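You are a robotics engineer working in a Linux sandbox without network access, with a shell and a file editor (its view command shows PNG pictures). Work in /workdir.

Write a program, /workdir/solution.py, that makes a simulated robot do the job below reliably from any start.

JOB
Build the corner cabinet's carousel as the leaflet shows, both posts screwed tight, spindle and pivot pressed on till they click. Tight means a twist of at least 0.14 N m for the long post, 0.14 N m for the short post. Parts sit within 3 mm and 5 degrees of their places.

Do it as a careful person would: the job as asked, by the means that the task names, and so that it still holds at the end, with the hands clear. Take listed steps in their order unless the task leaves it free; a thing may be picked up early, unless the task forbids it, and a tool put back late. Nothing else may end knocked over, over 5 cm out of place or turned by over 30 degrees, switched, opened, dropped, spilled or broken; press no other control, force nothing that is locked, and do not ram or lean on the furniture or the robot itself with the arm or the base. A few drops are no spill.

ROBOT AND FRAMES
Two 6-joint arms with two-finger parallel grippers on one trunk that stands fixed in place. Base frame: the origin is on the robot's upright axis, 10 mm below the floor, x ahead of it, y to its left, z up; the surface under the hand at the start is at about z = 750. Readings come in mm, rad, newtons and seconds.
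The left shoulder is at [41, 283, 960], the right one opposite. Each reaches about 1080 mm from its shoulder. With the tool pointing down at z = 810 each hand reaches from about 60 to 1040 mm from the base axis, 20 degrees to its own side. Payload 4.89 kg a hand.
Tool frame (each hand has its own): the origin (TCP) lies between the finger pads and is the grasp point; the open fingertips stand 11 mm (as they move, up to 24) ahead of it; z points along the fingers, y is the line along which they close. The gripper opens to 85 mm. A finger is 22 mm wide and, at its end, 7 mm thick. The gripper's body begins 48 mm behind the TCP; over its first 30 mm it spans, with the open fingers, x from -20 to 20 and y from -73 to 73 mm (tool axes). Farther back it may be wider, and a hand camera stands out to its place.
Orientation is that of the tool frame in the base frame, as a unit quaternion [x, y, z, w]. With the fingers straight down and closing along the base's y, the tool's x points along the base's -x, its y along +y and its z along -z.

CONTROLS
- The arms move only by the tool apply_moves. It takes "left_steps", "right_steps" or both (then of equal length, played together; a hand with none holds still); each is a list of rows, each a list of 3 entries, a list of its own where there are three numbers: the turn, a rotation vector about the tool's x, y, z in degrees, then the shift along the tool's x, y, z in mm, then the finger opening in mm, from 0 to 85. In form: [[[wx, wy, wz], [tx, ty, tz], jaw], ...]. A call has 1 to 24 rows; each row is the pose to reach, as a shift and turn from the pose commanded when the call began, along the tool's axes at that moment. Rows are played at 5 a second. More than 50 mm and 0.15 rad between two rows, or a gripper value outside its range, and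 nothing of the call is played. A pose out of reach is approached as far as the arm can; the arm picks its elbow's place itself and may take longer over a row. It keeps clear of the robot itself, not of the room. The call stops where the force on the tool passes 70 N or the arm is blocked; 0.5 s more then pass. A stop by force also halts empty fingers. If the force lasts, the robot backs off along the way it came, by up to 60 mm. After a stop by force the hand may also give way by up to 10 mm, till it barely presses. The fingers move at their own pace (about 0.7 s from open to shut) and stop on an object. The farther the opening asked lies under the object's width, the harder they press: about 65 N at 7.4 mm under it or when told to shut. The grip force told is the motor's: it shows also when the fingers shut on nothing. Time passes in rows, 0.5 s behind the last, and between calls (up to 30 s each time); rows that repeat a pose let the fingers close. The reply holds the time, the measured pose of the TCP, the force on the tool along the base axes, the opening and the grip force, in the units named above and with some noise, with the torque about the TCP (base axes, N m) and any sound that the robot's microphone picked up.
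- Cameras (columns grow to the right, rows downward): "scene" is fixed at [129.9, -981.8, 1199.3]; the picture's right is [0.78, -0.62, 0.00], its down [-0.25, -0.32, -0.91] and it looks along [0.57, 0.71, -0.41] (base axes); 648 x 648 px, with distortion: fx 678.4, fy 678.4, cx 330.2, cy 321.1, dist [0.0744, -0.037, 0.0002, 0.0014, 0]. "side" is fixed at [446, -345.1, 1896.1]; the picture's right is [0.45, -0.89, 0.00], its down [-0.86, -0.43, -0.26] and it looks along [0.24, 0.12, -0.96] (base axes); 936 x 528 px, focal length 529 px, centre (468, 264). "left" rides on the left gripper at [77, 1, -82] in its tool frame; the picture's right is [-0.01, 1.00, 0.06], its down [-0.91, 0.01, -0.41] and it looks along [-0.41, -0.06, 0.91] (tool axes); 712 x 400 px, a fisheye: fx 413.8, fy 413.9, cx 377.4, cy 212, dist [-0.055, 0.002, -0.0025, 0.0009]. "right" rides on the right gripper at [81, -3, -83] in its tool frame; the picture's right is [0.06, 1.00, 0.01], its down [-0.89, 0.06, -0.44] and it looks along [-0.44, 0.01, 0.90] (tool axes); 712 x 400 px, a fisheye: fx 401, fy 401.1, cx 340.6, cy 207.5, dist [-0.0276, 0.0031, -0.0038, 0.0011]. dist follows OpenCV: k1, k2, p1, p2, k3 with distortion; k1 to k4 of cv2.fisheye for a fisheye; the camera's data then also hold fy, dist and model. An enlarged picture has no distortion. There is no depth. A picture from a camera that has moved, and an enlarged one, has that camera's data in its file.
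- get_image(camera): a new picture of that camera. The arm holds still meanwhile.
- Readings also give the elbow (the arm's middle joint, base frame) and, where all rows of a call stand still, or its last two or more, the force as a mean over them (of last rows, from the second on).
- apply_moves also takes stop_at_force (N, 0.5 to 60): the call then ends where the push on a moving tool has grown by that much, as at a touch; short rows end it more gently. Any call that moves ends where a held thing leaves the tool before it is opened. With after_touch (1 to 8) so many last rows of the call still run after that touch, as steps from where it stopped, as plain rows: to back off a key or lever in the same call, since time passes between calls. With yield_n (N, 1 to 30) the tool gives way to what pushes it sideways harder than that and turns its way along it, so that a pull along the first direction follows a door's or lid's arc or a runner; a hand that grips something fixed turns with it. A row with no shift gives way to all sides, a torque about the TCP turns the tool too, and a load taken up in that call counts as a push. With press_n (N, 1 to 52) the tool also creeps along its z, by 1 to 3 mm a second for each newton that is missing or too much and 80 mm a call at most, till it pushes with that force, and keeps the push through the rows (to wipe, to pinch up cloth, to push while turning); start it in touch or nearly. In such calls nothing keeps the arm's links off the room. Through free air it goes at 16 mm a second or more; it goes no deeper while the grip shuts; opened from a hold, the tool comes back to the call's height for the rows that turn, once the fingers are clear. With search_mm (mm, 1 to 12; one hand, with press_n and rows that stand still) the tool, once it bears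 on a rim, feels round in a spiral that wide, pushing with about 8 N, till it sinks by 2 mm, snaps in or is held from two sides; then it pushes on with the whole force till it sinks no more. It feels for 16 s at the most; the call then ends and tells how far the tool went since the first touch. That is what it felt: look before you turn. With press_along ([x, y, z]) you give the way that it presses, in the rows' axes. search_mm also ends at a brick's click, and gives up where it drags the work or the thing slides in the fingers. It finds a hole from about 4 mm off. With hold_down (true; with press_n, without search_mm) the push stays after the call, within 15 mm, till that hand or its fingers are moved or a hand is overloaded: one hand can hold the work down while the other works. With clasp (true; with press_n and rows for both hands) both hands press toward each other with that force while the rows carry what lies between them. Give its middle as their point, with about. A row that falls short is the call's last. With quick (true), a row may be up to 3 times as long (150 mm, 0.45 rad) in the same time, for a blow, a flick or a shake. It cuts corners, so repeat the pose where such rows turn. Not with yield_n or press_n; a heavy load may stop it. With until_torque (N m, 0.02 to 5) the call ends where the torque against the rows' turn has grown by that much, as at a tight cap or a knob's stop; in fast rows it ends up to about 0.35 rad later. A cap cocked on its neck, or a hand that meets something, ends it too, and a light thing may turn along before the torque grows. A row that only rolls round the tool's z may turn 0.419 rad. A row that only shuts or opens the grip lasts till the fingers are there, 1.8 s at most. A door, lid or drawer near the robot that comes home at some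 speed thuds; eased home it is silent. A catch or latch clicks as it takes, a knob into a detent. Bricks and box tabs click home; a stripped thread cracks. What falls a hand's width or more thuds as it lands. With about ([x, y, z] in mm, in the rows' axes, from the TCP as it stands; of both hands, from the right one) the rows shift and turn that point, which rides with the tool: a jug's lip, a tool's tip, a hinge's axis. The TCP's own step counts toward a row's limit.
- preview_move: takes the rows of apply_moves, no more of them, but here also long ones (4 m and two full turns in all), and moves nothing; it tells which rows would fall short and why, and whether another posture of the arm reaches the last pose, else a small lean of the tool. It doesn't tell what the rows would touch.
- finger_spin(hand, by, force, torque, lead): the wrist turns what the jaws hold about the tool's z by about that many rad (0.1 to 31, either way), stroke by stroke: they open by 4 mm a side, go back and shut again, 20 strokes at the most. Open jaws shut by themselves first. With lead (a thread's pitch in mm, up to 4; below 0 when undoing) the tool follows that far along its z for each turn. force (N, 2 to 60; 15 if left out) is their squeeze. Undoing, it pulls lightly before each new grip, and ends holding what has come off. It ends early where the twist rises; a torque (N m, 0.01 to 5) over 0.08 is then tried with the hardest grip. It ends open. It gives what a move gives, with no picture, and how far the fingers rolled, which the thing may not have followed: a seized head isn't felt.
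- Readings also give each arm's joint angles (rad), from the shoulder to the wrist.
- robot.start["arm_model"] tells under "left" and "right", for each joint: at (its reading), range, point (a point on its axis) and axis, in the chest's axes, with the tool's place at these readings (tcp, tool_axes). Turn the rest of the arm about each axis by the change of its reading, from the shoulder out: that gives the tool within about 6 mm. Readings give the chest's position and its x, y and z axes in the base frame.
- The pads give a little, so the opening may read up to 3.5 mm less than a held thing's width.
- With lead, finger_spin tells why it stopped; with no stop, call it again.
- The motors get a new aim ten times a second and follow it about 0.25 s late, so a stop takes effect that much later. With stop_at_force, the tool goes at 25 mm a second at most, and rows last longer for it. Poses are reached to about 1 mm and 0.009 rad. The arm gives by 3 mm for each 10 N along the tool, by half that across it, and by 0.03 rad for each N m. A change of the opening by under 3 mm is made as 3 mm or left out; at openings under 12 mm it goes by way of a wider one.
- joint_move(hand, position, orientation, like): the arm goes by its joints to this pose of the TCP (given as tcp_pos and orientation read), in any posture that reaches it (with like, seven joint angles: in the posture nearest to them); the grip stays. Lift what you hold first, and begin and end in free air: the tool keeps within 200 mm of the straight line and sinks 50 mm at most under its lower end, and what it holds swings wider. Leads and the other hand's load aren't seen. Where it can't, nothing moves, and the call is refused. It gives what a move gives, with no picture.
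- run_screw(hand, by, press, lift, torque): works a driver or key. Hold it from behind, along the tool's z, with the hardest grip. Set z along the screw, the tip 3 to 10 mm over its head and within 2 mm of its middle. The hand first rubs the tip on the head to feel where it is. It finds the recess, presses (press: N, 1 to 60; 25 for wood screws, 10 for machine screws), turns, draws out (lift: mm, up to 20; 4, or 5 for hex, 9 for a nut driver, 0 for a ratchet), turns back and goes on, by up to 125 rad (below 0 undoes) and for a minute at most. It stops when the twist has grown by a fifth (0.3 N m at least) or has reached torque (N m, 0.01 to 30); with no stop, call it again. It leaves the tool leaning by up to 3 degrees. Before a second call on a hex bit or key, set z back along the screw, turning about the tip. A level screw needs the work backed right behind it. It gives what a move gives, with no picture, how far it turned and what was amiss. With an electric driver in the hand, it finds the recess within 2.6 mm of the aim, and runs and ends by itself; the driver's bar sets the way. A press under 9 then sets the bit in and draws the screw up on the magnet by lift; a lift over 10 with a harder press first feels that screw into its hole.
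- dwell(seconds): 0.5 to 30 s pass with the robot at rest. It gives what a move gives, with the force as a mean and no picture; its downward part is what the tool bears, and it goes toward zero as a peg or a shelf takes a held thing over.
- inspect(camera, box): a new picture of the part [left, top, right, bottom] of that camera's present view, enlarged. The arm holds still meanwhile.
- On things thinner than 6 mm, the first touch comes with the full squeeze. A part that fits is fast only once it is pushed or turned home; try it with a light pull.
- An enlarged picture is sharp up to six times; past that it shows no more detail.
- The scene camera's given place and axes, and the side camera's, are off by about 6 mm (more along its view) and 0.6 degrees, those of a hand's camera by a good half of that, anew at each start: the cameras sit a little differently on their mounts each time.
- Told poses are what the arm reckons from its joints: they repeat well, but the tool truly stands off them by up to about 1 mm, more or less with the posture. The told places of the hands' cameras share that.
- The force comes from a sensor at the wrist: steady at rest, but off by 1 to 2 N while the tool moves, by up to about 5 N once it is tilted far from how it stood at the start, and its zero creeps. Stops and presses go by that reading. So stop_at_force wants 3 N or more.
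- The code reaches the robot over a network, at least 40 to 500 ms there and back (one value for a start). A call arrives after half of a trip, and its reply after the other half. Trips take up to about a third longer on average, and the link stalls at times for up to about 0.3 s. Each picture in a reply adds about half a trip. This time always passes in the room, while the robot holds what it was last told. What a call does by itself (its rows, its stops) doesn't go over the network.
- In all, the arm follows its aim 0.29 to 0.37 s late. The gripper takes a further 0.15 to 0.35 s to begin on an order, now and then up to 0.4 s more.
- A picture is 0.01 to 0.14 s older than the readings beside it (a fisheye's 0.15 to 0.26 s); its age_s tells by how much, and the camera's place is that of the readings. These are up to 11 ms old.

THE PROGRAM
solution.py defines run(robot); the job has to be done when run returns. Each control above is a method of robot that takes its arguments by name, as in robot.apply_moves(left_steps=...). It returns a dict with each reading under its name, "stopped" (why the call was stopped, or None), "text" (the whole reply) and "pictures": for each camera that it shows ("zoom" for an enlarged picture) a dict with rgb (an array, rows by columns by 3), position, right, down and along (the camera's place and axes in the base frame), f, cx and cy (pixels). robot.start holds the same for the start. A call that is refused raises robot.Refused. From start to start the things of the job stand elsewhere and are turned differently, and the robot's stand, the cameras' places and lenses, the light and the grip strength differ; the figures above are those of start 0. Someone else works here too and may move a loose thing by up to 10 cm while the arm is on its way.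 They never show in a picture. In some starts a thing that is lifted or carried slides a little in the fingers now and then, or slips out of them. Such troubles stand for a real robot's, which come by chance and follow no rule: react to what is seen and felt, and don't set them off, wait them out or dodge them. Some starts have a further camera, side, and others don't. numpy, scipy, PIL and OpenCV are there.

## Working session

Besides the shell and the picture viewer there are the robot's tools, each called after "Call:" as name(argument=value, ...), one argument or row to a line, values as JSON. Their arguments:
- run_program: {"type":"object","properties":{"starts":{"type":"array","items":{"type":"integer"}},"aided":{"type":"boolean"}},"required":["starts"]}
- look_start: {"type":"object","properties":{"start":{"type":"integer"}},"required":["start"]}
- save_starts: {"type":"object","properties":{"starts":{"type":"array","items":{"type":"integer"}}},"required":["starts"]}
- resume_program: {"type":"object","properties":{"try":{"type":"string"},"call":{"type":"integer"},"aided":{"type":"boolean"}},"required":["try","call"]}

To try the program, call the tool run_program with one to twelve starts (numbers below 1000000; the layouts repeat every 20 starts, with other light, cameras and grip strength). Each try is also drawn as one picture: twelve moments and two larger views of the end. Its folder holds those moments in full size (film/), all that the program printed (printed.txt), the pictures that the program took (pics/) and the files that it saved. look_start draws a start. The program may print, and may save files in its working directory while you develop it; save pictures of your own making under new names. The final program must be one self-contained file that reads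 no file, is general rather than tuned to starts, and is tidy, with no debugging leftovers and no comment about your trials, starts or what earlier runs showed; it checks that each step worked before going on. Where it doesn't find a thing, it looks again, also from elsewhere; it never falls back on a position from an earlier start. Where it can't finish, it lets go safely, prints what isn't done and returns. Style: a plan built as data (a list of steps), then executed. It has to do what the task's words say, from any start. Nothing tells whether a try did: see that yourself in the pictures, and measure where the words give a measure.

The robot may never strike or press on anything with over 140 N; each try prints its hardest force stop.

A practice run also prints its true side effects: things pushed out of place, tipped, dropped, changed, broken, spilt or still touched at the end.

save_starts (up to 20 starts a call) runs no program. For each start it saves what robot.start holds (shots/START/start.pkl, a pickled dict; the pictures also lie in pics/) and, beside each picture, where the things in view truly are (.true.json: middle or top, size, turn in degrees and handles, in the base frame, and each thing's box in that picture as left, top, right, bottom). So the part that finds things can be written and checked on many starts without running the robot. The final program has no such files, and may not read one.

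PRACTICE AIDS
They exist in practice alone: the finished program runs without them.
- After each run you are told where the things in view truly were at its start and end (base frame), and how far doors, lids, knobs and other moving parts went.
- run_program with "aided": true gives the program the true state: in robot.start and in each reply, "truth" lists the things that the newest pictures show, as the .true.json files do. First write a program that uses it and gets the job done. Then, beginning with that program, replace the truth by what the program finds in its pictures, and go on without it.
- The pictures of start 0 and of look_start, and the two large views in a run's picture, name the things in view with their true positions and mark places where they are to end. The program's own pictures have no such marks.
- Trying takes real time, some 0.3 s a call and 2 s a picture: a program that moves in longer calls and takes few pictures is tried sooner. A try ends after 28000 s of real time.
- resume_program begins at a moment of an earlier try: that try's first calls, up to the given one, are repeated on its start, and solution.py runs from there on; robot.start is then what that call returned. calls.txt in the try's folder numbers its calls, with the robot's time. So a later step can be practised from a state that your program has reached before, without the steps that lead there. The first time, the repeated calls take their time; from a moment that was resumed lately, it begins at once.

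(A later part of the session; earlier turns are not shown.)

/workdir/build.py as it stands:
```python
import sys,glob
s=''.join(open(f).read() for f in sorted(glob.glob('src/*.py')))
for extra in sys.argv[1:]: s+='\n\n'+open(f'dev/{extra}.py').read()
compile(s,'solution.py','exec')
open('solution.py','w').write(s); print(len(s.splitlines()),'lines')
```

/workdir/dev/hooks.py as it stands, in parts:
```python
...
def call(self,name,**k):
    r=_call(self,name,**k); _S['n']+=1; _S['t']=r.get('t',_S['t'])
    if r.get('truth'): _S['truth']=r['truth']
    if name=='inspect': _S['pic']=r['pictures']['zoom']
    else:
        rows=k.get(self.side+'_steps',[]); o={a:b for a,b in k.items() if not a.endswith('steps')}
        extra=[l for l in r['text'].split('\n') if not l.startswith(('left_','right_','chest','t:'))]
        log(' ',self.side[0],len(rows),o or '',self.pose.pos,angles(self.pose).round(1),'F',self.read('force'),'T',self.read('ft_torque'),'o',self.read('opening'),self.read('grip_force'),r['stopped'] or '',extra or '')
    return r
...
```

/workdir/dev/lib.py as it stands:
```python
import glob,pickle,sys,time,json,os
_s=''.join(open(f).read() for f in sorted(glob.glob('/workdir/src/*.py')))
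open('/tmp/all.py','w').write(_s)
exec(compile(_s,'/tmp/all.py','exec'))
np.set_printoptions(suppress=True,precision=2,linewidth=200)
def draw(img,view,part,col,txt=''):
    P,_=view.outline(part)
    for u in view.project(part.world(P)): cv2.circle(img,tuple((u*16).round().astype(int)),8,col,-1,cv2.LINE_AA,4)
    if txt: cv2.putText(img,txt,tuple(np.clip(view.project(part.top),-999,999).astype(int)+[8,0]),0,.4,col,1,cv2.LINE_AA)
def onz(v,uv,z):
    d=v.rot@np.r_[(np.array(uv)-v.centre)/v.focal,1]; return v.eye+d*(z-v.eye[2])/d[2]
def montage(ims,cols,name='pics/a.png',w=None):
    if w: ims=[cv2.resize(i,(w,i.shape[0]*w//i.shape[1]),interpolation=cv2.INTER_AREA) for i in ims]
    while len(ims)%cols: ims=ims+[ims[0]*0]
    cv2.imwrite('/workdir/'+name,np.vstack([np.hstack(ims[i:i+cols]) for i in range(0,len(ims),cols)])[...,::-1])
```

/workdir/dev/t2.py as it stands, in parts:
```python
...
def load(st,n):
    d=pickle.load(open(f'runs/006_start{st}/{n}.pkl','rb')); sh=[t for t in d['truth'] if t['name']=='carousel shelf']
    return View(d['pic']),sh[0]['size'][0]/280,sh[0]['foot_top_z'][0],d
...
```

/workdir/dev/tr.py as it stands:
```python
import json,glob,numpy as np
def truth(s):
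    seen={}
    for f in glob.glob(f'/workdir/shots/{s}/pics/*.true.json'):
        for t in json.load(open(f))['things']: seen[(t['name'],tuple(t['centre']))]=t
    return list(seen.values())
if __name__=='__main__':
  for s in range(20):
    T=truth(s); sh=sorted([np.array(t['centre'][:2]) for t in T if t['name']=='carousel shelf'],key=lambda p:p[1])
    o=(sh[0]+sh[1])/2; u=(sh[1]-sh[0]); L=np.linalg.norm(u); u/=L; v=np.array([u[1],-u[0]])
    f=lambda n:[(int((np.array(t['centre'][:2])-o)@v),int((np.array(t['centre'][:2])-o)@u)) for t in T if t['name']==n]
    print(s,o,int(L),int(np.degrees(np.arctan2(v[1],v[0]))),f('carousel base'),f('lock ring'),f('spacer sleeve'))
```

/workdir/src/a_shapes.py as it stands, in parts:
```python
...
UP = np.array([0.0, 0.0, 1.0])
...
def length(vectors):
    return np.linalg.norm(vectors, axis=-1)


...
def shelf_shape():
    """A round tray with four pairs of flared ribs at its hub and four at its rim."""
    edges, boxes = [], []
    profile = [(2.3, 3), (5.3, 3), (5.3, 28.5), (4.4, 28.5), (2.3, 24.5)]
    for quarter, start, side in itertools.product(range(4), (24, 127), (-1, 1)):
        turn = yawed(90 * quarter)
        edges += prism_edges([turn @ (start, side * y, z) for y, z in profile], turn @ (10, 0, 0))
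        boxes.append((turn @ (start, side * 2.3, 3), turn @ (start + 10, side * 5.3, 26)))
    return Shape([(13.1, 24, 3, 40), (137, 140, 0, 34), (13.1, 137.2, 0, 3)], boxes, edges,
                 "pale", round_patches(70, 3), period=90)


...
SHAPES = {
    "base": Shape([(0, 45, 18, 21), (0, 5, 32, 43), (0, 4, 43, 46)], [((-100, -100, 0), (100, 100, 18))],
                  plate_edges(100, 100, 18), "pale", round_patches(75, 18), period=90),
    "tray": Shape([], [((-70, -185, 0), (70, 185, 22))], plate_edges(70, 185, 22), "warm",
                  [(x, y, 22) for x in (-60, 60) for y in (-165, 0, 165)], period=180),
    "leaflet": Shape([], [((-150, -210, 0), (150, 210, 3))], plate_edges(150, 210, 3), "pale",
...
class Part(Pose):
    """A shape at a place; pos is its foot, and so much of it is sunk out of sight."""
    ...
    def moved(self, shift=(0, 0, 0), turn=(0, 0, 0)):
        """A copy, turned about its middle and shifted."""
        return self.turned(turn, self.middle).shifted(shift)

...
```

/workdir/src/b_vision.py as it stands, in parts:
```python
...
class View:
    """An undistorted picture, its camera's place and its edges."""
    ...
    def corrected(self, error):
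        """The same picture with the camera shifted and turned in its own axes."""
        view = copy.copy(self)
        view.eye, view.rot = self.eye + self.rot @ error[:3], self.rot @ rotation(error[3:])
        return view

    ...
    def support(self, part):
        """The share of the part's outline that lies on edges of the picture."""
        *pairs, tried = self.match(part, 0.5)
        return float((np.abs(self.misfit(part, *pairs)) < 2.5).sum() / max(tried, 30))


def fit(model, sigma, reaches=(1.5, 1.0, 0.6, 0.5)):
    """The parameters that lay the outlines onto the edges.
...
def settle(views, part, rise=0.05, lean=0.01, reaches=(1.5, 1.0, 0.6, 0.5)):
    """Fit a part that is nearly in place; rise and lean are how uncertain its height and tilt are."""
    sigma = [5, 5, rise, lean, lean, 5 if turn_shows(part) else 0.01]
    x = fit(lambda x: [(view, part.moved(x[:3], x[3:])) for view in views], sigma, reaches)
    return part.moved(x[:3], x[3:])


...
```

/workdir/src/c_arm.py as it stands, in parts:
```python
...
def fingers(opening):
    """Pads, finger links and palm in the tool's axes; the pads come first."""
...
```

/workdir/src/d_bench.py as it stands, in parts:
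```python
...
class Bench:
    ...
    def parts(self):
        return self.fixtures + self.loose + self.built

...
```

View /workdir/pics/a.png

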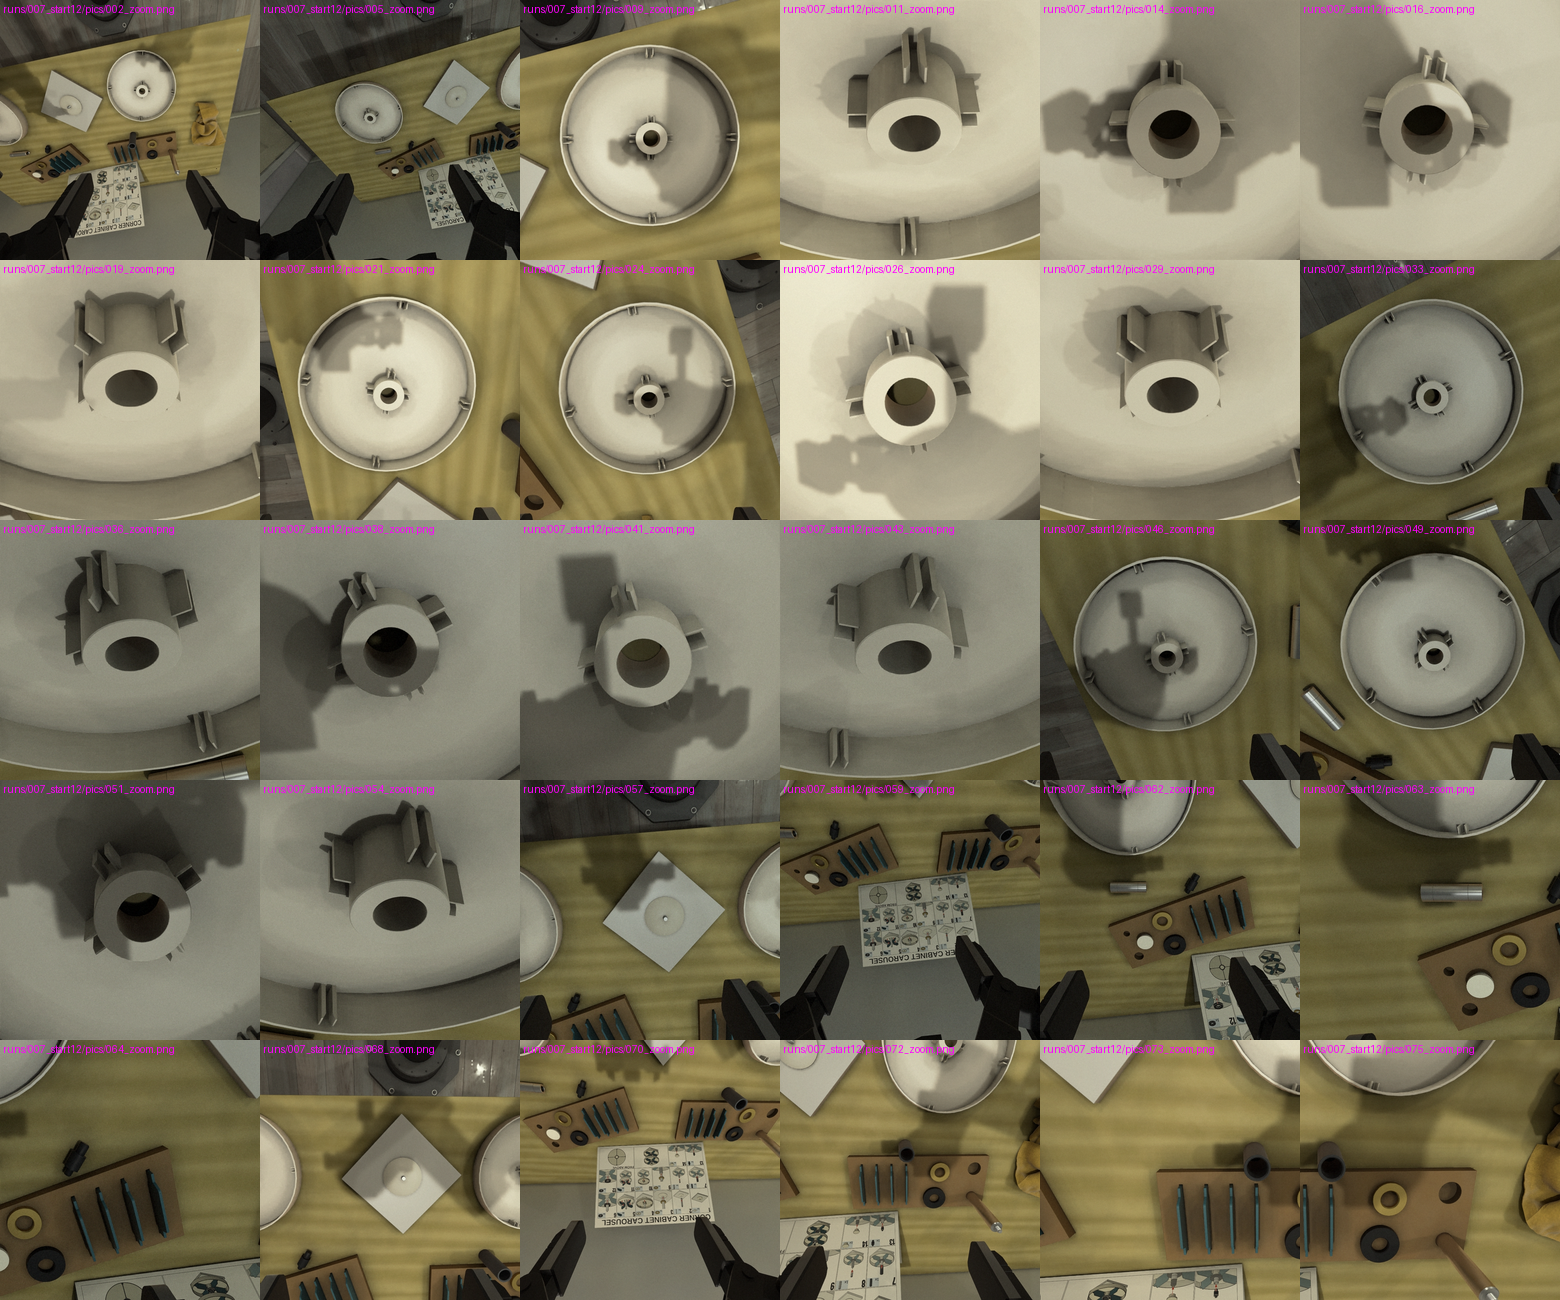

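```bash
cd /workdir && sed -i "s/if not l.startswith(('left_','right_','chest','t:'))\]/if not l.startswith(('left_','right_','chest','t:')) and 'joints allow' not in l]/" dev/hooks.py && cat >> dev/lib.py <<'E'
class Run:
    def __init__(s,name):
        s.dir='/workdir/runs/'+name; s.st=pickle.load(open(s.dir+'/state.pkl','rb'))
        s.files=sorted(glob.glob(s.dir+'/pics/*_zoom.png'),key=lambda f:int(os.path.basename(f).split('_')[0])); s.meta=s.st['views']
        s.level,s.scale=s.st['level'],s.st['scale']
        s.parts=[mk(p) for k in('fixtures','loose','built') for p in s.st[k]]
    def view(s,i,blockers=()):
        m=s.meta[i]; pic=json.load(open(s.files[i][:-3]+'json')); pic['rgb']=cv2.imread(s.files[i])[...,::-1].copy()
        f=Part(m['pose'][0],m['pose'][1],'fingers',fingers(round(m['opening'])))
        white=s.st['arms'][m['side']=='right']['white']
        v=View(pic,[f,*blockers],white).corrected(s.st['arms'][m['side']=='right']['err']); v.img=pic['rgb']; v.meta=m; return v
    def model(s,kind,pos,rot=np.eye(3),sunk=0): return Part(np.array(pos,float),rot,kind,SHAPES[kind],s.scale,sunk)
def mk(p): return Part(p['pos'],p['rot'],p['kind'],SHAPES[p['kind']],p['scale'],p['sunk'])
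E
cat > dev/t3.py <<'E'
from lib import *
for name in sys.argv[1:]:
  r=Run(name); ims=[]
  for k,side in enumerate(('left','right')):
    idx=[i for i,m in enumerate(r.meta) if m['side']==side and m['white'] is None][1:]
    V=[r.view(i) for i in idx]; sh=r.parts[k]
    def mod(x):
        out=[]
        for v in V:
            w=v.corrected(x[:6]); w.focal=v.focal*(1+x[10]/100); out.append((w,replace(sh.moved(x[6:9]),scale=sh.scale+x[9]/100)))
        return out
    x=fit(mod,[3,3,3,.4,.4,.4,5,5,5,2,2],(1,.6,.5,.5))
    d=np.array([settle([v],sh,reaches=(1,.5)).pos-sh.pos for v in V])
    print(name,side,r.st['arms'][k]['err'],'x',x[[2,8,9,10]],'sup',np.array([v.support(sh) for v in V]),'res',length(d))
    for v in V[:3]: draw(v.img,v,sh,(255,0,255)); ims.append(v.img)
montage(ims,3,w=560)
E
python3 dev/t3.py 007_start12; python3 build.py hooks e6
```

```text
007_start12 left [ 0.57 -0.46  6.39  0.13  0.33  0.05] x [ 0.19  0.29 -0.83  0.85] sup [0.76 0.75 0.87 0.81 0.8  0.73 0.75 0.79 0.81] res [0.19 0.15 0.07 0.25 0.04 0.51 0.26 0.29 0.24]
007_start12 right [-1.08 -3.11 11.95  0.39  0.05  0.17] x [ 0.45  0.16 -0.81  0.77] sup [0.76 0.73 0.77 0.76 0.71 0.78 0.78 0.76 0.74] res [0.12 0.06 0.18 0.09 0.27 0.23 0.26 0.13 0.2 ]
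969 lines
```

Call:
run_program(
  starts=[1,5,8,18,7,14],
  aided=true,
)

```text
start 1: the program ran to its end; ended at 126 s after 59 calls; force stops 0; side effects: none; picture: runs/008_start1/film.png
truly, at the start (base frame, mm): carousel base middle [578.0, -119.0, 755.0], turned -56.0 degrees; thrust bearing middle [794.0, 214.0, 759.0], turned -138.0 degrees; carousel shelf middle [531.0, 187.0, 752.0], turned 85.0 degrees; shelf divider middle [854.0, 55.0, 762.0], turned -172.0 degrees; shelf divider middle [849.0, 92.0, 762.0], turned -172.0 degrees; shelf divider middle [843.0, 129.0, 762.0], turned -172.0 degrees; shelf divider middle [838.0, 166.0, 762.0], turned -172.0 degrees; lock ring middle [886.0, 219.0, 760.0], turned -110.0 degrees; spacer sleeve middle [717.0, 198.0, 781.0], turned -104.0 degrees; thrust bearing middle [898.0, -301.0, 759.0], turned 179.0 degrees; carousel shelf middle [645.0, -399.0, 752.0], turned -62.0 degrees; shelf divider middle [900.0, -126.0, 762.0], turned -170.0 degrees; shelf divider middle [907.0, -163.0, 762.0], turned -170.0 degrees; shelf divider middle [914.0, -200.0, 762.0], turned -170.0 degrees; shelf divider middle [920.0, -236.0, 762.0], turned -170.0 degrees; lock ring middle [982.0, -290.0, 760.0], turned -3.0 degrees
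truly, at the end (base frame, mm): carousel base middle [578.0, -119.0, 755.0], turned -56.0 degrees; thrust bearing middle [794.0, 214.0, 759.0], turned -138.0 degrees; carousel shelf middle [531.0, 187.0, 752.0], turned 85.0 degrees; shelf divider middle [854.0, 55.0, 762.0], turned -172.0 degrees; shelf divider middle [849.0, 92.0, 762.0], turned -172.0 degrees; shelf divider middle [843.0, 129.0, 762.0], turned -172.0 degrees; shelf divider middle [838.0, 166.0, 762.0], turned -172.0 degrees; lock ring middle [886.0, 219.0, 760.0], turned -110.0 degrees; spacer sleeve middle [717.0, 198.0, 781.0], turned -104.0 degrees; thrust bearing middle [898.0, -301.0, 759.0], turned 179.0 degrees; carousel shelf middle [645.0, -399.0, 752.0], turned -62.0 degrees; shelf divider middle [900.0, -126.0, 762.0], turned -170.0 degrees; shelf divider middle [907.0, -163.0, 762.0], turned -170.0 degrees; shelf divider middle [914.0, -200.0, 762.0], turned -170.0 degrees; shelf divider middle [920.0, -236.0, 762.0], turned -170.0 degrees; lock ring middle [982.0, -290.0, 760.0], turned -3.0 degrees

start 5: the program ran to its end; ended at 125 s after 59 calls; force stops 0; side effects: none; picture: runs/008_start5/film.png
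truly, at the start (base frame, mm): carousel base middle [565.0, 27.0, 757.0], turned 162.0 degrees; thrust bearing middle [781.0, 296.0, 761.0], turned -65.0 degrees; carousel shelf middle [561.0, 324.0, 754.0], turned -74.0 degrees; shelf divider middle [851.0, 139.0, 765.0], turned -172.0 degrees; shelf divider middle [846.0, 176.0, 765.0], turned -172.0 degrees; shelf divider middle [841.0, 214.0, 765.0], turned -172.0 degrees; shelf divider middle [836.0, 251.0, 765.0], turned -172.0 degrees; lock ring middle [857.0, 326.0, 762.0], turned 106.0 degrees; spacer sleeve middle [771.0, 426.0, 788.0], turned 23.0 degrees; thrust bearing middle [890.0, -223.0, 761.0], turned 61.0 degrees; carousel shelf middle [622.0, -289.0, 754.0], turned -77.0 degrees; shelf divider middle [866.0, -54.0, 765.0], turned -162.0 degrees; shelf divider middle [878.0, -90.0, 765.0], turned -162.0 degrees; shelf divider middle [890.0, -126.0, 765.0], turned -162.0 degrees; shelf divider middle [902.0, -161.0, 765.0], turned -162.0 degrees; lock ring middle [958.0, -227.0, 762.0], turned -53.0 degrees
truly, at the end (base frame, mm): carousel base middle [565.0, 27.0, 757.0], turned 162.0 degrees; thrust bearing middle [781.0, 296.0, 761.0], turned -65.0 degrees; carousel shelf middle [561.0, 324.0, 754.0], turned -74.0 degrees; shelf divider middle [851.0, 139.0, 765.0], turned -172.0 degrees; shelf divider middle [846.0, 176.0, 765.0], turned -172.0 degrees; shelf divider middle [841.0, 214.0, 765.0], turned -172.0 degrees; shelf divider middle [836.0, 251.0, 765.0], turned -172.0 degrees; lock ring middle [857.0, 326.0, 762.0], turned 106.0 degrees; spacer sleeve middle [771.0, 426.0, 788.0], turned 23.0 degrees; thrust bearing middle [890.0, -223.0, 761.0], turned 61.0 degrees; carousel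 shelf middle [622.0, -289.0, 754.0], turned -77.0 degrees; shelf divider middle [866.0, -54.0, 765.0], turned -162.0 degrees; shelf divider middle [878.0, -90.0, 765.0], turned -162.0 degrees; shelf divider middle [890.0, -126.0, 765.0], turned -162.0 degrees; shelf divider middle [902.0, -161.0, 765.0], turned -162.0 degrees; lock ring middle [958.0, -227.0, 762.0], turned -53.0 degrees

start 8: the program ran to its end; ended at 118 s after 50 calls; force stops 0; side effects: none; picture: runs/008_start8/film.png
truly, at the start (base frame, mm): carousel base middle [581.0, -240.0, 765.0], turned -94.0 degrees; thrust bearing middle [867.0, -39.0, 768.0], turned -15.0 degrees; carousel shelf middle [630.0, 47.0, 762.0], turned 60.0 degrees; shelf divider middle [852.0, -217.0, 772.0], turned 166.0 degrees; shelf divider middle [861.0, -181.0, 772.0], turned 166.0 degrees; shelf divider middle [869.0, -144.0, 772.0], turned 166.0 degrees; shelf divider middle [878.0, -108.0, 772.0], turned 166.0 degrees; lock ring middle [939.0, -64.0, 769.0], turned -63.0 degrees; spacer sleeve middle [882.0, 76.0, 795.0], turned -137.0 degrees; thrust bearing middle [703.0, -604.0, 769.0], turned -39.0 degrees; carousel shelf middle [448.0, -584.0, 762.0], turned 96.0 degrees; shelf divider middle [792.0, -425.0, 772.0], turned 169.0 degrees; shelf divider middle [784.0, -461.0, 772.0], turned 169.0 degrees; shelf divider middle [777.0, -498.0, 772.0], turned 169.0 degrees; shelf divider middle [770.0, -534.0, 772.0], turned 169.0 degrees; lock ring middle [794.0, -593.0, 769.0], turned 1.0 degrees
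truly, at the end (base frame, mm): carousel base middle [581.0, -240.0, 765.0], turned -94.0 degrees; thrust bearing middle [867.0, -39.0, 768.0], turned -15.0 degrees; carousel shelf middle [630.0, 47.0, 762.0], turned 60.0 degrees; shelf divider middle [852.0, -217.0, 772.0], turned 166.0 degrees; shelf divider middle [861.0, -181.0, 772.0], turned 166.0 degrees; shelf divider middle [869.0, -144.0, 772.0], turned 166.0 degrees; shelf divider middle [878.0, -108.0, 772.0], turned 166.0 degrees; lock ring middle [939.0, -64.0, 769.0], turned -63.0 degrees; spacer sleeve middle [882.0, 76.0, 795.0], turned -137.0 degrees; thrust bearing middle [703.0, -604.0, 769.0], turned -39.0 degrees; carousel shelf middle [448.0, -584.0, 762.0], turned 96.0 degrees; shelf divider middle [792.0, -425.0, 772.0], turned 169.0 degrees; shelf divider middle [784.0, -461.0, 772.0], turned 169.0 degrees; shelf divider middle [777.0, -498.0, 772.0], turned 169.0 degrees; shelf divider middle [770.0, -534.0, 772.0], turned 169.0 degrees; lock ring middle [794.0, -593.0, 769.0], turned 1.0 degrees
failed

start 18: the program ran to its end; ended at 127 s after 55 calls; force stops 0; side effects: none; picture: runs/008_start18/film.png
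truly, at the start (base frame, mm): carousel base middle [444.0, 61.0, 768.0], turned -70.0 degrees; thrust bearing middle [641.0, 386.0, 772.0], turned 98.0 degrees; carousel shelf middle [396.0, 348.0, 765.0], turned -101.0 degrees; shelf divider middle [687.0, 187.0, 776.0], turned -180.0 degrees; shelf divider middle [687.0, 224.0, 776.0], turned -180.0 degrees; shelf divider middle [687.0, 260.0, 776.0], turned -180.0 degrees; shelf divider middle [686.0, 297.0, 776.0], turned -180.0 degrees; lock ring middle [730.0, 367.0, 773.0], turned 11.0 degrees; spacer sleeve middle [647.0, 474.0, 798.0], turned -7.0 degrees; thrust bearing middle [758.0, -184.0, 772.0], turned 129.0 degrees; carousel shelf middle [529.0, -249.0, 765.0], turned -78.0 degrees; shelf divider middle [777.0, -7.0, 776.0], turned -170.0 degrees; shelf divider middle [783.0, -43.0, 776.0], turned -170.0 degrees; shelf divider middle [789.0, -79.0, 776.0], turned -170.0 degrees; shelf divider middle [795.0, -116.0, 776.0], turned -170.0 degrees; lock ring middle [847.0, -163.0, 773.0], turned 131.0 degrees
truly, at the end (base frame, mm): carousel base middle [444.0, 61.0, 768.0], turned -70.0 degrees; thrust bearing middle [641.0, 386.0, 772.0], turned 98.0 degrees; carousel shelf middle [396.0, 348.0, 765.0], turned -101.0 degrees; shelf divider middle [687.0, 187.0, 776.0], turned -180.0 degrees; shelf divider middle [687.0, 224.0, 776.0], turned -180.0 degrees; shelf divider middle [687.0, 260.0, 776.0], turned -180.0 degrees; shelf divider middle [686.0, 297.0, 776.0], turned -180.0 degrees; lock ring middle [730.0, 367.0, 773.0], turned 11.0 degrees; spacer sleeve middle [647.0, 474.0, 798.0], turned -7.0 degrees; thrust bearing middle [758.0, -184.0, 772.0], turned 129.0 degrees; carousel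 shelf middle [529.0, -249.0, 765.0], turned -78.0 degrees; shelf divider middle [777.0, -7.0, 776.0], turned -170.0 degrees; shelf divider middle [783.0, -43.0, 776.0], turned -170.0 degrees; shelf divider middle [789.0, -79.0, 776.0], turned -170.0 degrees; shelf divider middle [795.0, -116.0, 776.0], turned -170.0 degrees; lock ring middle [847.0, -163.0, 773.0], turned 131.0 degrees

start 7: the program ran to its end; ended at 112 s after 55 calls; force stops 0; side effects: none; picture: runs/008_start7/film.png
truly, at the start (base frame, mm): carousel base middle [462.0, -170.0, 760.0], turned -76.0 degrees; thrust bearing middle [711.0, 92.0, 764.0], turned 159.0 degrees; carousel shelf middle [484.0, 157.0, 757.0], turned -172.0 degrees; shelf divider middle [780.0, -70.0, 767.0], turned -173.0 degrees; shelf divider middle [776.0, -33.0, 767.0], turned -173.0 degrees; shelf divider middle [772.0, 5.0, 767.0], turned -173.0 degrees; shelf divider middle [767.0, 42.0, 767.0], turned -173.0 degrees; lock ring middle [781.0, 131.0, 765.0], turned -166.0 degrees; spacer sleeve middle [707.0, 219.0, 790.0], turned 78.0 degrees; thrust bearing middle [721.0, -443.0, 764.0], turned -159.0 degrees; carousel shelf middle [458.0, -566.0, 757.0], turned -136.0 degrees; shelf divider middle [738.0, -260.0, 767.0], turned -172.0 degrees; shelf divider middle [743.0, -297.0, 767.0], turned -172.0 degrees; shelf divider middle [748.0, -335.0, 767.0], turned -172.0 degrees; shelf divider middle [753.0, -372.0, 767.0], turned -172.0 degrees; lock ring middle [793.0, -431.0, 765.0], turned 6.0 degrees
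truly, at the end (base frame, mm): carousel base middle [462.0, -170.0, 760.0], turned -76.0 degrees; thrust bearing middle [711.0, 92.0, 764.0], turned 159.0 degrees; carousel shelf middle [484.0, 157.0, 757.0], turned -172.0 degrees; shelf divider middle [780.0, -70.0, 767.0], turned -173.0 degrees; shelf divider middle [776.0, -33.0, 767.0], turned -173.0 degrees; shelf divider middle [772.0, 5.0, 767.0], turned -173.0 degrees; shelf divider middle [767.0, 42.0, 767.0], turned -173.0 degrees; lock ring middle [781.0, 131.0, 765.0], turned -166.0 degrees; spacer sleeve middle [707.0, 219.0, 790.0], turned 78.0 degrees; thrust bearing middle [721.0, -443.0, 764.0], turned -159.0 degrees; carousel shelf middle [458.0, -566.0, 757.0], turned -136.0 degrees; shelf divider middle [738.0, -260.0, 767.0], turned -172.0 degrees; shelf divider middle [743.0, -297.0, 767.0], turned -172.0 degrees; shelf divider middle [748.0, -335.0, 767.0], turned -172.0 degrees; shelf divider middle [753.0, -372.0, 767.0], turned -172.0 degrees; lock ring middle [793.0, -431.0, 765.0], turned 6.0 degrees

start 14: the program ran to its end; ended at 107 s after 55 calls; force stops 0; side effects: none; picture: runs/008_start14/film.png
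truly, at the start (base frame, mm): carousel base middle [522.0, 6.0, 765.0], turned -145.0 degrees; thrust bearing middle [693.0, 349.0, 769.0], turned -167.0 degrees; carousel shelf middle [450.0, 302.0, 762.0], turned -60.0 degrees; shelf divider middle [792.0, 164.0, 774.0], turned -166.0 degrees; shelf divider middle [783.0, 203.0, 774.0], turned -166.0 degrees; shelf divider middle [774.0, 242.0, 774.0], turned -166.0 degrees; shelf divider middle [764.0, 280.0, 774.0], turned -166.0 degrees; lock ring middle [789.0, 386.0, 770.0], turned 101.0 degrees; spacer sleeve middle [678.0, 457.0, 798.0], turned -12.0 degrees; thrust bearing middle [850.0, -173.0, 769.0], turned 150.0 degrees; carousel shelf middle [628.0, -318.0, 762.0], turned -74.0 degrees; shelf divider middle [845.0, -3.0, 774.0], turned -167.0 degrees; shelf divider middle [854.0, -41.0, 774.0], turned -167.0 degrees; shelf divider middle [863.0, -80.0, 774.0], turned -167.0 degrees; shelf divider middle [872.0, -119.0, 774.0], turned -167.0 degrees; lock ring middle [936.0, -174.0, 770.0], turned -74.0 degrees
truly, at the end (base frame, mm): carousel base middle [522.0, 6.0, 765.0], turned -145.0 degrees; thrust bearing middle [693.0, 349.0, 769.0], turned -167.0 degrees; carousel shelf middle [450.0, 302.0, 762.0], turned -60.0 degrees; shelf divider middle [792.0, 164.0, 774.0], turned -166.0 degrees; shelf divider middle [783.0, 203.0, 774.0], turned -166.0 degrees; shelf divider middle [774.0, 242.0, 774.0], turned -166.0 degrees; shelf divider middle [764.0, 280.0, 774.0], turned -166.0 degrees; lock ring middle [789.0, 386.0, 770.0], turned 101.0 degrees; spacer sleeve middle [678.0, 457.0, 798.0], turned -12.0 degrees; thrust bearing middle [850.0, -173.0, 769.0], turned 150.0 degrees; carousel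 shelf middle [628.0, -318.0, 762.0], turned -74.0 degrees; shelf divider middle [845.0, -3.0, 774.0], turned -167.0 degrees; shelf divider middle [854.0, -41.0, 774.0], turned -167.0 degrees; shelf divider middle [863.0, -80.0, 774.0], turned -167.0 degrees; shelf divider middle [872.0, -119.0, 774.0], turned -167.0 degrees; lock ring middle [936.0, -174.0, 770.0], turned -74.0 degrees
```

```bash
cd /workdir && for d in runs/008_*; do grep -v "^\[[0-9 ]*\]   [lr] " $d/log.txt | grep -v rough | cut -c1-150 | grep -v "^  "; done; python3 dev/t3.py 008_start1 008_start5 008_start14 008_start18 | cut -c1-90; python3 - <<'E'
import sys; sys.path.insert(0,'dev')
from tr import *
for s in (12,1,5,14,18,7,8): print(s,[t['size'] for t in truth(s) if t['name'] in('carousel shelf',)][0],end=' ')
E
```

```text
[23 47] CAL [-4.67 -1.76  0.17 -0.05 -0.09 -0.35] [531.72 187.51 733.11] 273.3 err [0.7 0.5 0.6] yaw -0.3 tilt 0 0.05 10.13
[42 89] CAL [ 1.27  3.47 -1.26  0.3   0.08 -0.58] [ 644.57 -399.1   731.4 ] 274.0 err [-0.4 -0.1 -1. ] yaw 1.2 tilt 0 0.21 10.41
[19 37] CAL [ 0.85 -0.48  8.26 -0.2  -0.02  0.54] [450.6  302.69 740.77] 292.2 err [ 0.6  0.7 -0.4] yaw -0.3 tilt 0 0.07 8.03
[38 74] CAL [-2.14 -1.16 -2.99 -0.12  0.1   0.4 ] [ 628.07 -318.16  741.55] 290.8 err [ 0.1 -0.2  0.3] yaw -0.2 tilt 0 0.12 10.37
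[19 44] CAL [-0.53 -2.18 -0.75 -0.11 -0.28  0.36] [395.86 348.11 746.49] 268.6 err [-0.1  0.1  0.7] yaw -0.1 tilt 0 0.16 8.08
[38 88] CAL [ 0.14 -1.    2.79 -0.22 -0.02 -0.1 ] [ 528.99 -248.61  746.31] 268.5 err [-0.   0.4  0.5] yaw 0.3 tilt 0 0.21 10.23
[23 46] CAL [-2.17 -0.78 -2.12  0.1   0.16 -0.12] [560.76 324.58 734.58] 275.5 err [-0.2  0.6  0.3] yaw 0.3 tilt 0 -0.01 10.48
[42 89] CAL [-0.18 -0.12  3.7  -0.07 -0.09 -0.43] [ 622.03 -289.55  734.59] 276.0 err [ 0.  -0.5  0.3] yaw 0.0 tilt 0 0.03 9.99
[23 44] CAL [-2.31  2.16  0.21  0.33 -0.4   0.48] [485.21 158.56 736.29] 279.7 err [ 1.2  1.6 -0.7] yaw 0.2 tilt 0 0.06 10.07
[38 79] CAL [-0.26  0.66  4.53  0.05 -0.14  0.53] [ 457.9  -565.28  736.48] 276.6 err [-0.1  0.7 -0.8] yaw -0.3 tilt 0 0.25 8.35
[23 50] CAL [ 0.74  0.19 -3.17 -0.05  0.46  0.07] [629.76  47.06 742.36] 271.5 err [-0.2  0.1 -0.2] yaw -0.2 tilt 0 -0.01 10.25
[40 90] CAL [-2.55  2.65 -7.85 -0.19  0.27 -0.04] [ 448.32 -584.    742.72] 272.0 err [ 0.3 -0.   0.2] yaw 0.1 tilt 0 -0.0 8.84
[50 118] Traceback (most recent call last):
<run_path>.Trouble: the left arm was stopped: out of reach

008_start1 left [-4.67 -1.76  0.17 -0.05 -0.09 -0.35] x [-1.07  0.44 -1.32  1.65] sup [0.7
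008_start1 right [ 1.27  3.47 -1.26  0.3   0.08 -0.58] x [-1.06  0.27 -0.83  1.17] sup [0.
008_start5 left [-2.17 -0.78 -2.12  0.1   0.16 -0.12] x [-1.06  0.26 -0.58  0.85] sup [0.7
008_start5 right [-0.18 -0.12  3.7  -0.07 -0.09 -0.43] x [-0.52  0.19 -0.58  0.74] sup [0.
008_start14 left [ 0.85 -0.48  8.26 -0.2  -0.02  0.54] x [ 0.67  0.36 -0.84  0.63] sup [0.
008_start14 right [-2.14 -1.16 -2.99 -0.12  0.1   0.4 ] x [-0.77  0.3  -0.5   0.68] sup [0
008_start18 left [-0.53 -2.18 -0.75 -0.11 -0.28  0.36] x [-0.28  0.24 -1.15  1.34] sup [0.
008_start18 right [ 0.14 -1.    2.79 -0.22 -0.02 -0.1 ] x [-0.26  0.08 -0.44  0.54] sup [0
12 [263.0, 263.0, 38.0] 1 [276.0, 276.0, 39.0] 5 [278.0, 278.0, 40.0] 14 [293.0, 293.0, 42.0] 18 [270.0, 270.0, 39.0] 7 [278.0, 278.0, 40.0] 8 [274.0, 274.0, 39.0] 
```

```bash
cd /workdir && grep "out of" runs/008_start8/log.txt | head -3; tail -22 runs/008_start8/log.txt | grep "^\[" | cut -c1-100; python3 - <<'E'
import sys; sys.path.insert(0,'dev')
from tr import *
import collections
R=collections.defaultdict(list)
for s in range(20):
    T=truth(s); b=[t for t in T if t['name']=='carousel base'][0]; sc=b['size'][0]/200
    for t in T: R[t['name']].append(np.r_[t['size'],np.array(t['foot_top_z'])-b['foot_top_z'][0]]/sc)
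for k,v in R.items(): print(k,np.mean(v,0).round(2),np.std(v,0).round(2))
E
python3 dev/t3.py 008_start7 
```

```text
[50 118]   l 22  [ 511.6 -195.4 1159. ] [-9.9 -8.9 -0.2] F [0.5 0.1 0.6] T [0.01 0.04 0.01] o 85.2 0.1  ['left hand out of reach, approached as far as the arm can: row 20 (row 20: joint 3 at its end (1 is at the shoulder); short by 44.0 mm and 0.052 rad)']
<run_path>.Trouble: the left arm was stopped: out of reach
[31 76]   r 8  [ 427.1 -491.1  921.2] [-86.2  30.2   0.1] F [ 0.1  0.1 -0.4] T [-0.07  0.03 -0.05] o
[33 79]   r 8  [ 453.9 -529.1 1061. ] [-121.6    0.1    0.1] F [0.1 0.3 0. ] T [-0.05  0.01 -0.04] o
[35 85]   r 23  [ 419.7 -627.5 1060.4] [38.5 -0.1  0.1] F [0.2 0.2 0.4] T [-0.02  0.04 -0.01] o 85.2
[37 87]   r 5  [ 459.1 -581.6  891.4] [38.5 -0.1  0.1] F [ 0.  -0.2  0.7] T [ 0.02  0.   -0.01] o 85
[39 90]   r 8  [ 356.7 -599.4  920.1] [ 4.1 30.2 -0.1] F [-0.1 -0.6  0.7] T [0.05 0.08 0.03] o 85.2 
[40 90] CAL [-2.55  2.65 -7.85 -0.19  0.27 -0.04] [ 448.32 -584.    742.72] 272.0 err [ 0.3 -0.   0.
[41 103]   r 16  [ 509.2 -289.  1162.2] [-16.1 -10.   -0.1] F [-0.1 -0.4  0.2] T [ 0.03 -0.03 -0.02]
[43 106]   r 8  [ 666.7 -335.2 1153.6] [-16.1  25.1   0.1] F [ 0.6 -0.1  0.9] T [ 0.01  0.18 -0.01] 
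[45 109]   r 9  [ 623.7 -580.3 1114.6] [-15.9   0.1   0.1] F [ 0.1 -0.6  0.3] T [ 0.08  0.02 -0.02] 
[49 113]   r 9  [ 390.4 -524.7 1142.4] [-40.6  -0.3   0. ] F [ 0.2 -0.4  0.6] T [ 0.07  0.02 -0.01] 
[50 118]   l 22  [ 511.6 -195.4 1159. ] [-9.9 -8.9 -0.2] F [0.5 0.1 0.6] T [0.01 0.04 0.01] o 85.2 0
[50 118] Traceback (most recent call last):
carousel base [200.   200.    45.99   0.    46.04] [0.   0.   0.31 0.   0.38]
thrust bearing [52.03 52.03  9.88 22.18 32.16] [0.27 0.27 0.31 0.33 0.48]
carousel shelf [2.7994e+02 2.7994e+02 4.0150e+01 1.0000e-01 4.0050e+01] [0.54 0.54 0.28 0.31 0.4 ]
shelf divider [110.62   4.1   54.09   4.15  58.28] [0.28 0.15 0.27 0.2  0.33]
lock ring [62.07 62.07 11.98 22.18 34.11] [0.35 0.35 0.31 0.33 0.48]
spacer sleeve [ 33.96  33.96  99.87   3.74 103.7 ] [0.29 0.29 0.32 1.26 1.38]
008_start7 left [-2.31  2.16  0.21  0.33 -0.4   0.48] x [-1.54  0.71 -1.32  1.78] sup [0.44 0.83 0.86 0.8  0.48 0.5  0.45 0.89 0.61] res [0.7  0.06 0.09 0.12 0.63 0.76 0.94 0.13 0.58]
008_start7 right [-0.26  0.66  4.53  0.05 -0.14  0.53] x [ 0.    0.29 -0.81  0.83] sup [0.71 0.8  0.75 0.73 0.72 0.78 0.84] res [0.05 0.07 0.19 0.22 0.29 0.04 0.12]
```

View /workdir/pics/a.png

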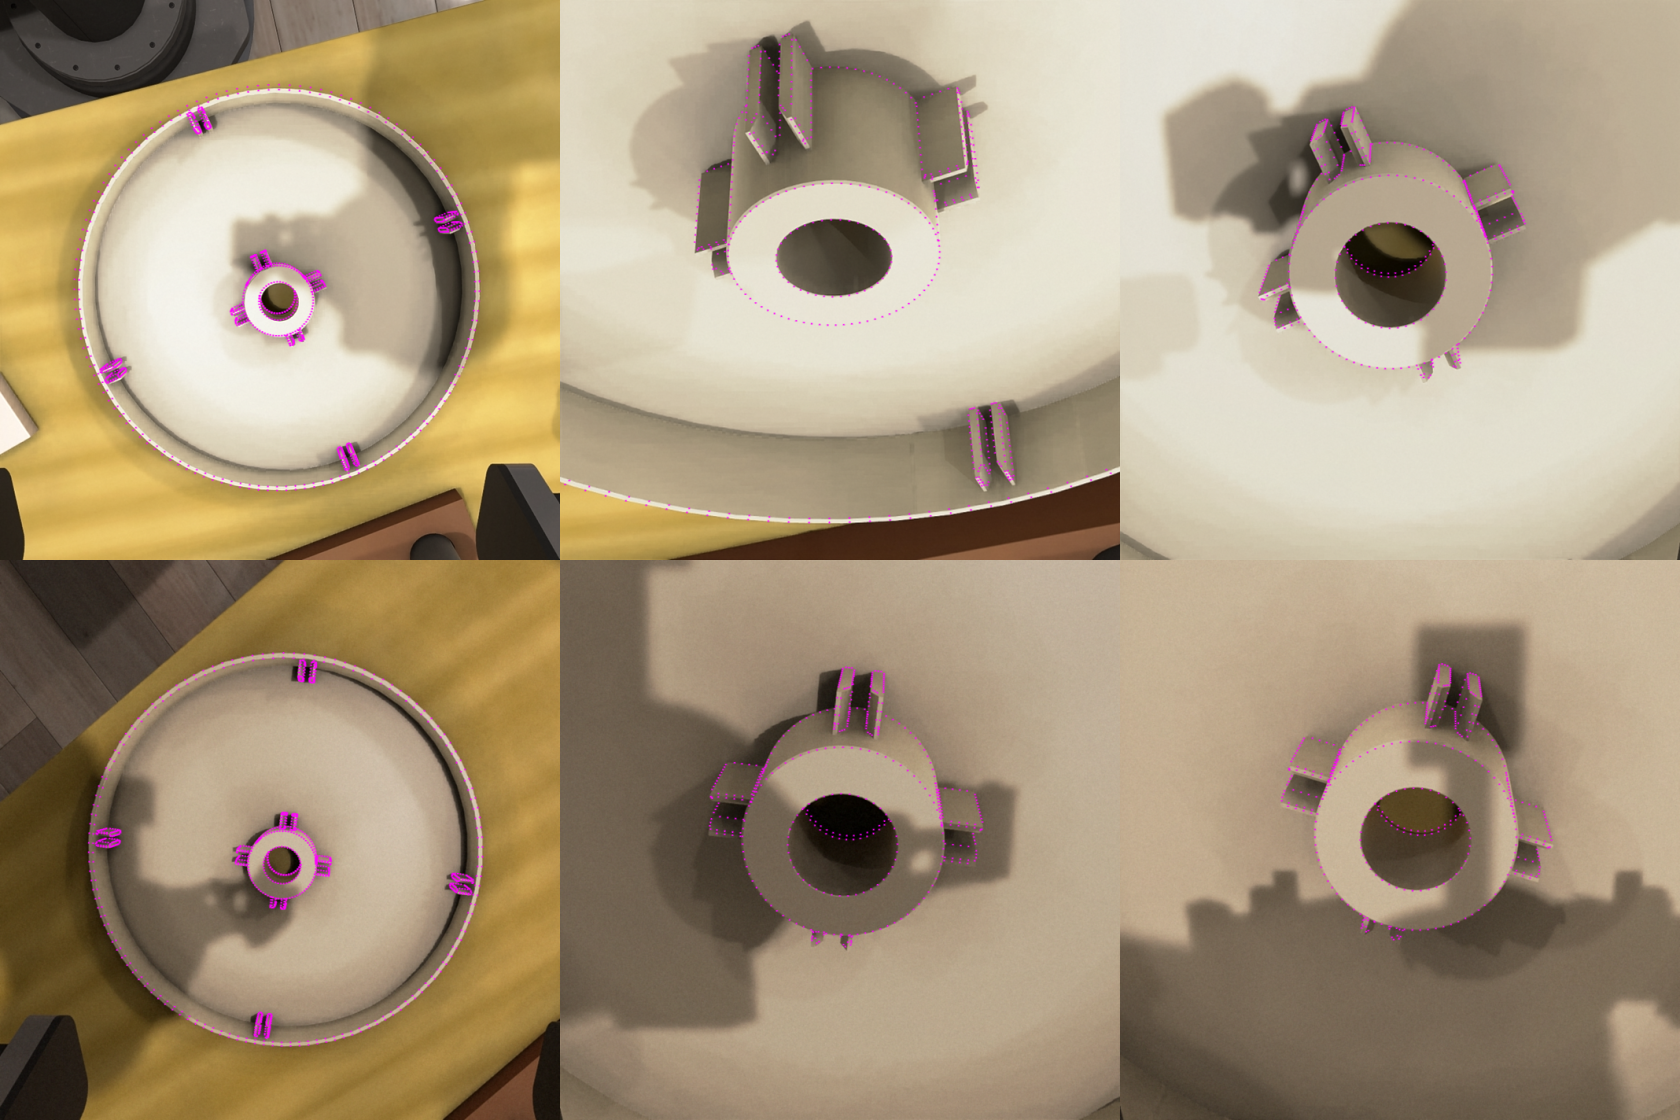

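```bash
cd /workdir && cat >> dev/lib.py <<'E'
class Bent(Part):
    """part whose radii / heights (and for ribs |u|,|v|) can be perturbed: d = {(axis,value):delta}"""
    d={}
    def world(s,P):
        P=np.array(P,float)
        if P.ndim==2 and s.d:
            Q=P.copy(); r=length(P[:,:2]); a=np.abs(P[:,:2]); big=a.argmax(1); i=np.arange(len(P))
            for (ax,val),dv in s.d.items():
                if ax=='r': m=abs(r-val)<.004; Q[m,:2]+=P[m,:2]/val*dv
                if ax=='z': Q[abs(P[:,2]-val)<.004,2]+=dv
                if ax in 'uv':
                    c=big if ax=='u' else 1-big; m=abs(a[i,c]-val)<1e-6; Q[i[m],c[m]]+=np.sign(P[i[m],c[m]])*dv
                if ax in 'xy':
                    c='xy'.index(ax); m=abs(a[:,c]-val)<1e-6; Q[m,c]+=np.sign(P[m,c])*dv
            P=Q
        return Part.world(s,P)
def bent(p,keys,x):
    b=Bent(p.pos,p.rot,p.kind,p.shape,p.scale,p.sunk); b.d=dict(zip(keys,x)); return b
def true_scale(n):
    from tr import truth
    T=truth(n%20); a=[t['size'][0] for t in T if t['name']=='carousel shelf'][0]; b=[t['size'][0] for t in T if t['name']=='carousel base'][0]
    return (max((a-.5)/280,(b-.5)/200)+min((a+.5)/280,(b+.5)/200))/2
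E
cat > dev/t4.py <<'E'
from lib import *
keys=eval(sys.argv[1]); X=[]
for name in sys.argv[2:]:
  r=Run(name)
  for k,side in enumerate(('left','right')):
    idx=[i for i,m in enumerate(r.meta) if m['side']==side and m['white'] is None][1:]
    V=[r.view(i) for i in idx]; sh=r.parts[k]; top=sh.top; sh.scale=true_scale(int(name.split('start')[1])); sh.pos=sh.pos+top-sh.top
    x=fit(lambda x:[(v.corrected(x[:6]),bent(sh.moved(x[6:9],UP*x[9]),keys,x[10:])) for v in V],[3,3,3,.4,.4,.4,5,5,5,2]+[1]*len(keys),(1.5,1,.6,.5,.5))
    X.append(x[10:]); print(name,side,x[10:]+[v for _,v in keys],r.st['arms'][k]['err'][2]+x[2])
print(np.median(X,0)+[v for _,v in keys])
E
sed -i 's/(137, 140, 0, 34), (13.1, 137.2, 0, 3)/(136.6, 138.6, 0, 34), (13.1, 136.8, 0, 3)/' src/a_shapes.py
python3 dev/t4.py "[('r',13.1),('r',24),('r',136.6),('r',138.6),('r',136.8),('z',34),('z',3),('u',34),('u',127),('v',2.3),('v',5.3),('v',4.4),('z',28.5),('z',24.5)]" 007_start12 008_start5 008_start14 008_start8
```

```text
007_start12 left [ 13.13  24.42 136.56 139.42 136.8   34.95   3.16  33.93 126.75   2.35   5.48   4.3   30.3   24.74] 3.757178191400585
007_start12 right [ 13.11  24.34 136.45 139.38 136.8   35.01   3.31  33.89 126.83   2.32   5.44   4.26  30.36  24.15] 10.18544449363454
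008_start5 left [ 13.15  24.38 136.69 139.59 136.8   34.88   2.82  33.91 126.96   2.33   5.46   4.31  30.28  24.2 ] -4.679416344498982
008_start5 right [ 13.14  24.46 136.81 139.68 136.8   34.89   3.26  33.98 127.04   2.35   5.43   4.32  30.29  23.81] 1.6272322812902487
008_start14 left [ 13.09  24.26 136.41 139.39 136.8   35.06   3.1   33.8  126.95   2.34   5.46   4.3   30.15  24.49] 7.765271045092123
008_start14 right [ 13.1   24.39 136.7  139.61 136.8   34.83   3.23  33.94 126.77   2.36   5.44   4.29  30.32  23.78] -5.4906207509686755
008_start8 left [ 13.1   24.48 136.57 139.66 136.8   34.99   3.3   33.96 126.72   2.32   5.48   4.28  30.3   23.81] -6.475973698608263
008_start8 right [ 13.12  24.41 136.58 139.53 136.8   35.04   3.31  33.95 126.85   2.33   5.45   4.3   30.31  24.23] -10.519787655303604
[ 13.11  24.4  136.57 139.56 136.8   34.97   3.25  33.94 126.84   2.34   5.46   4.3   30.3   24.17]
```

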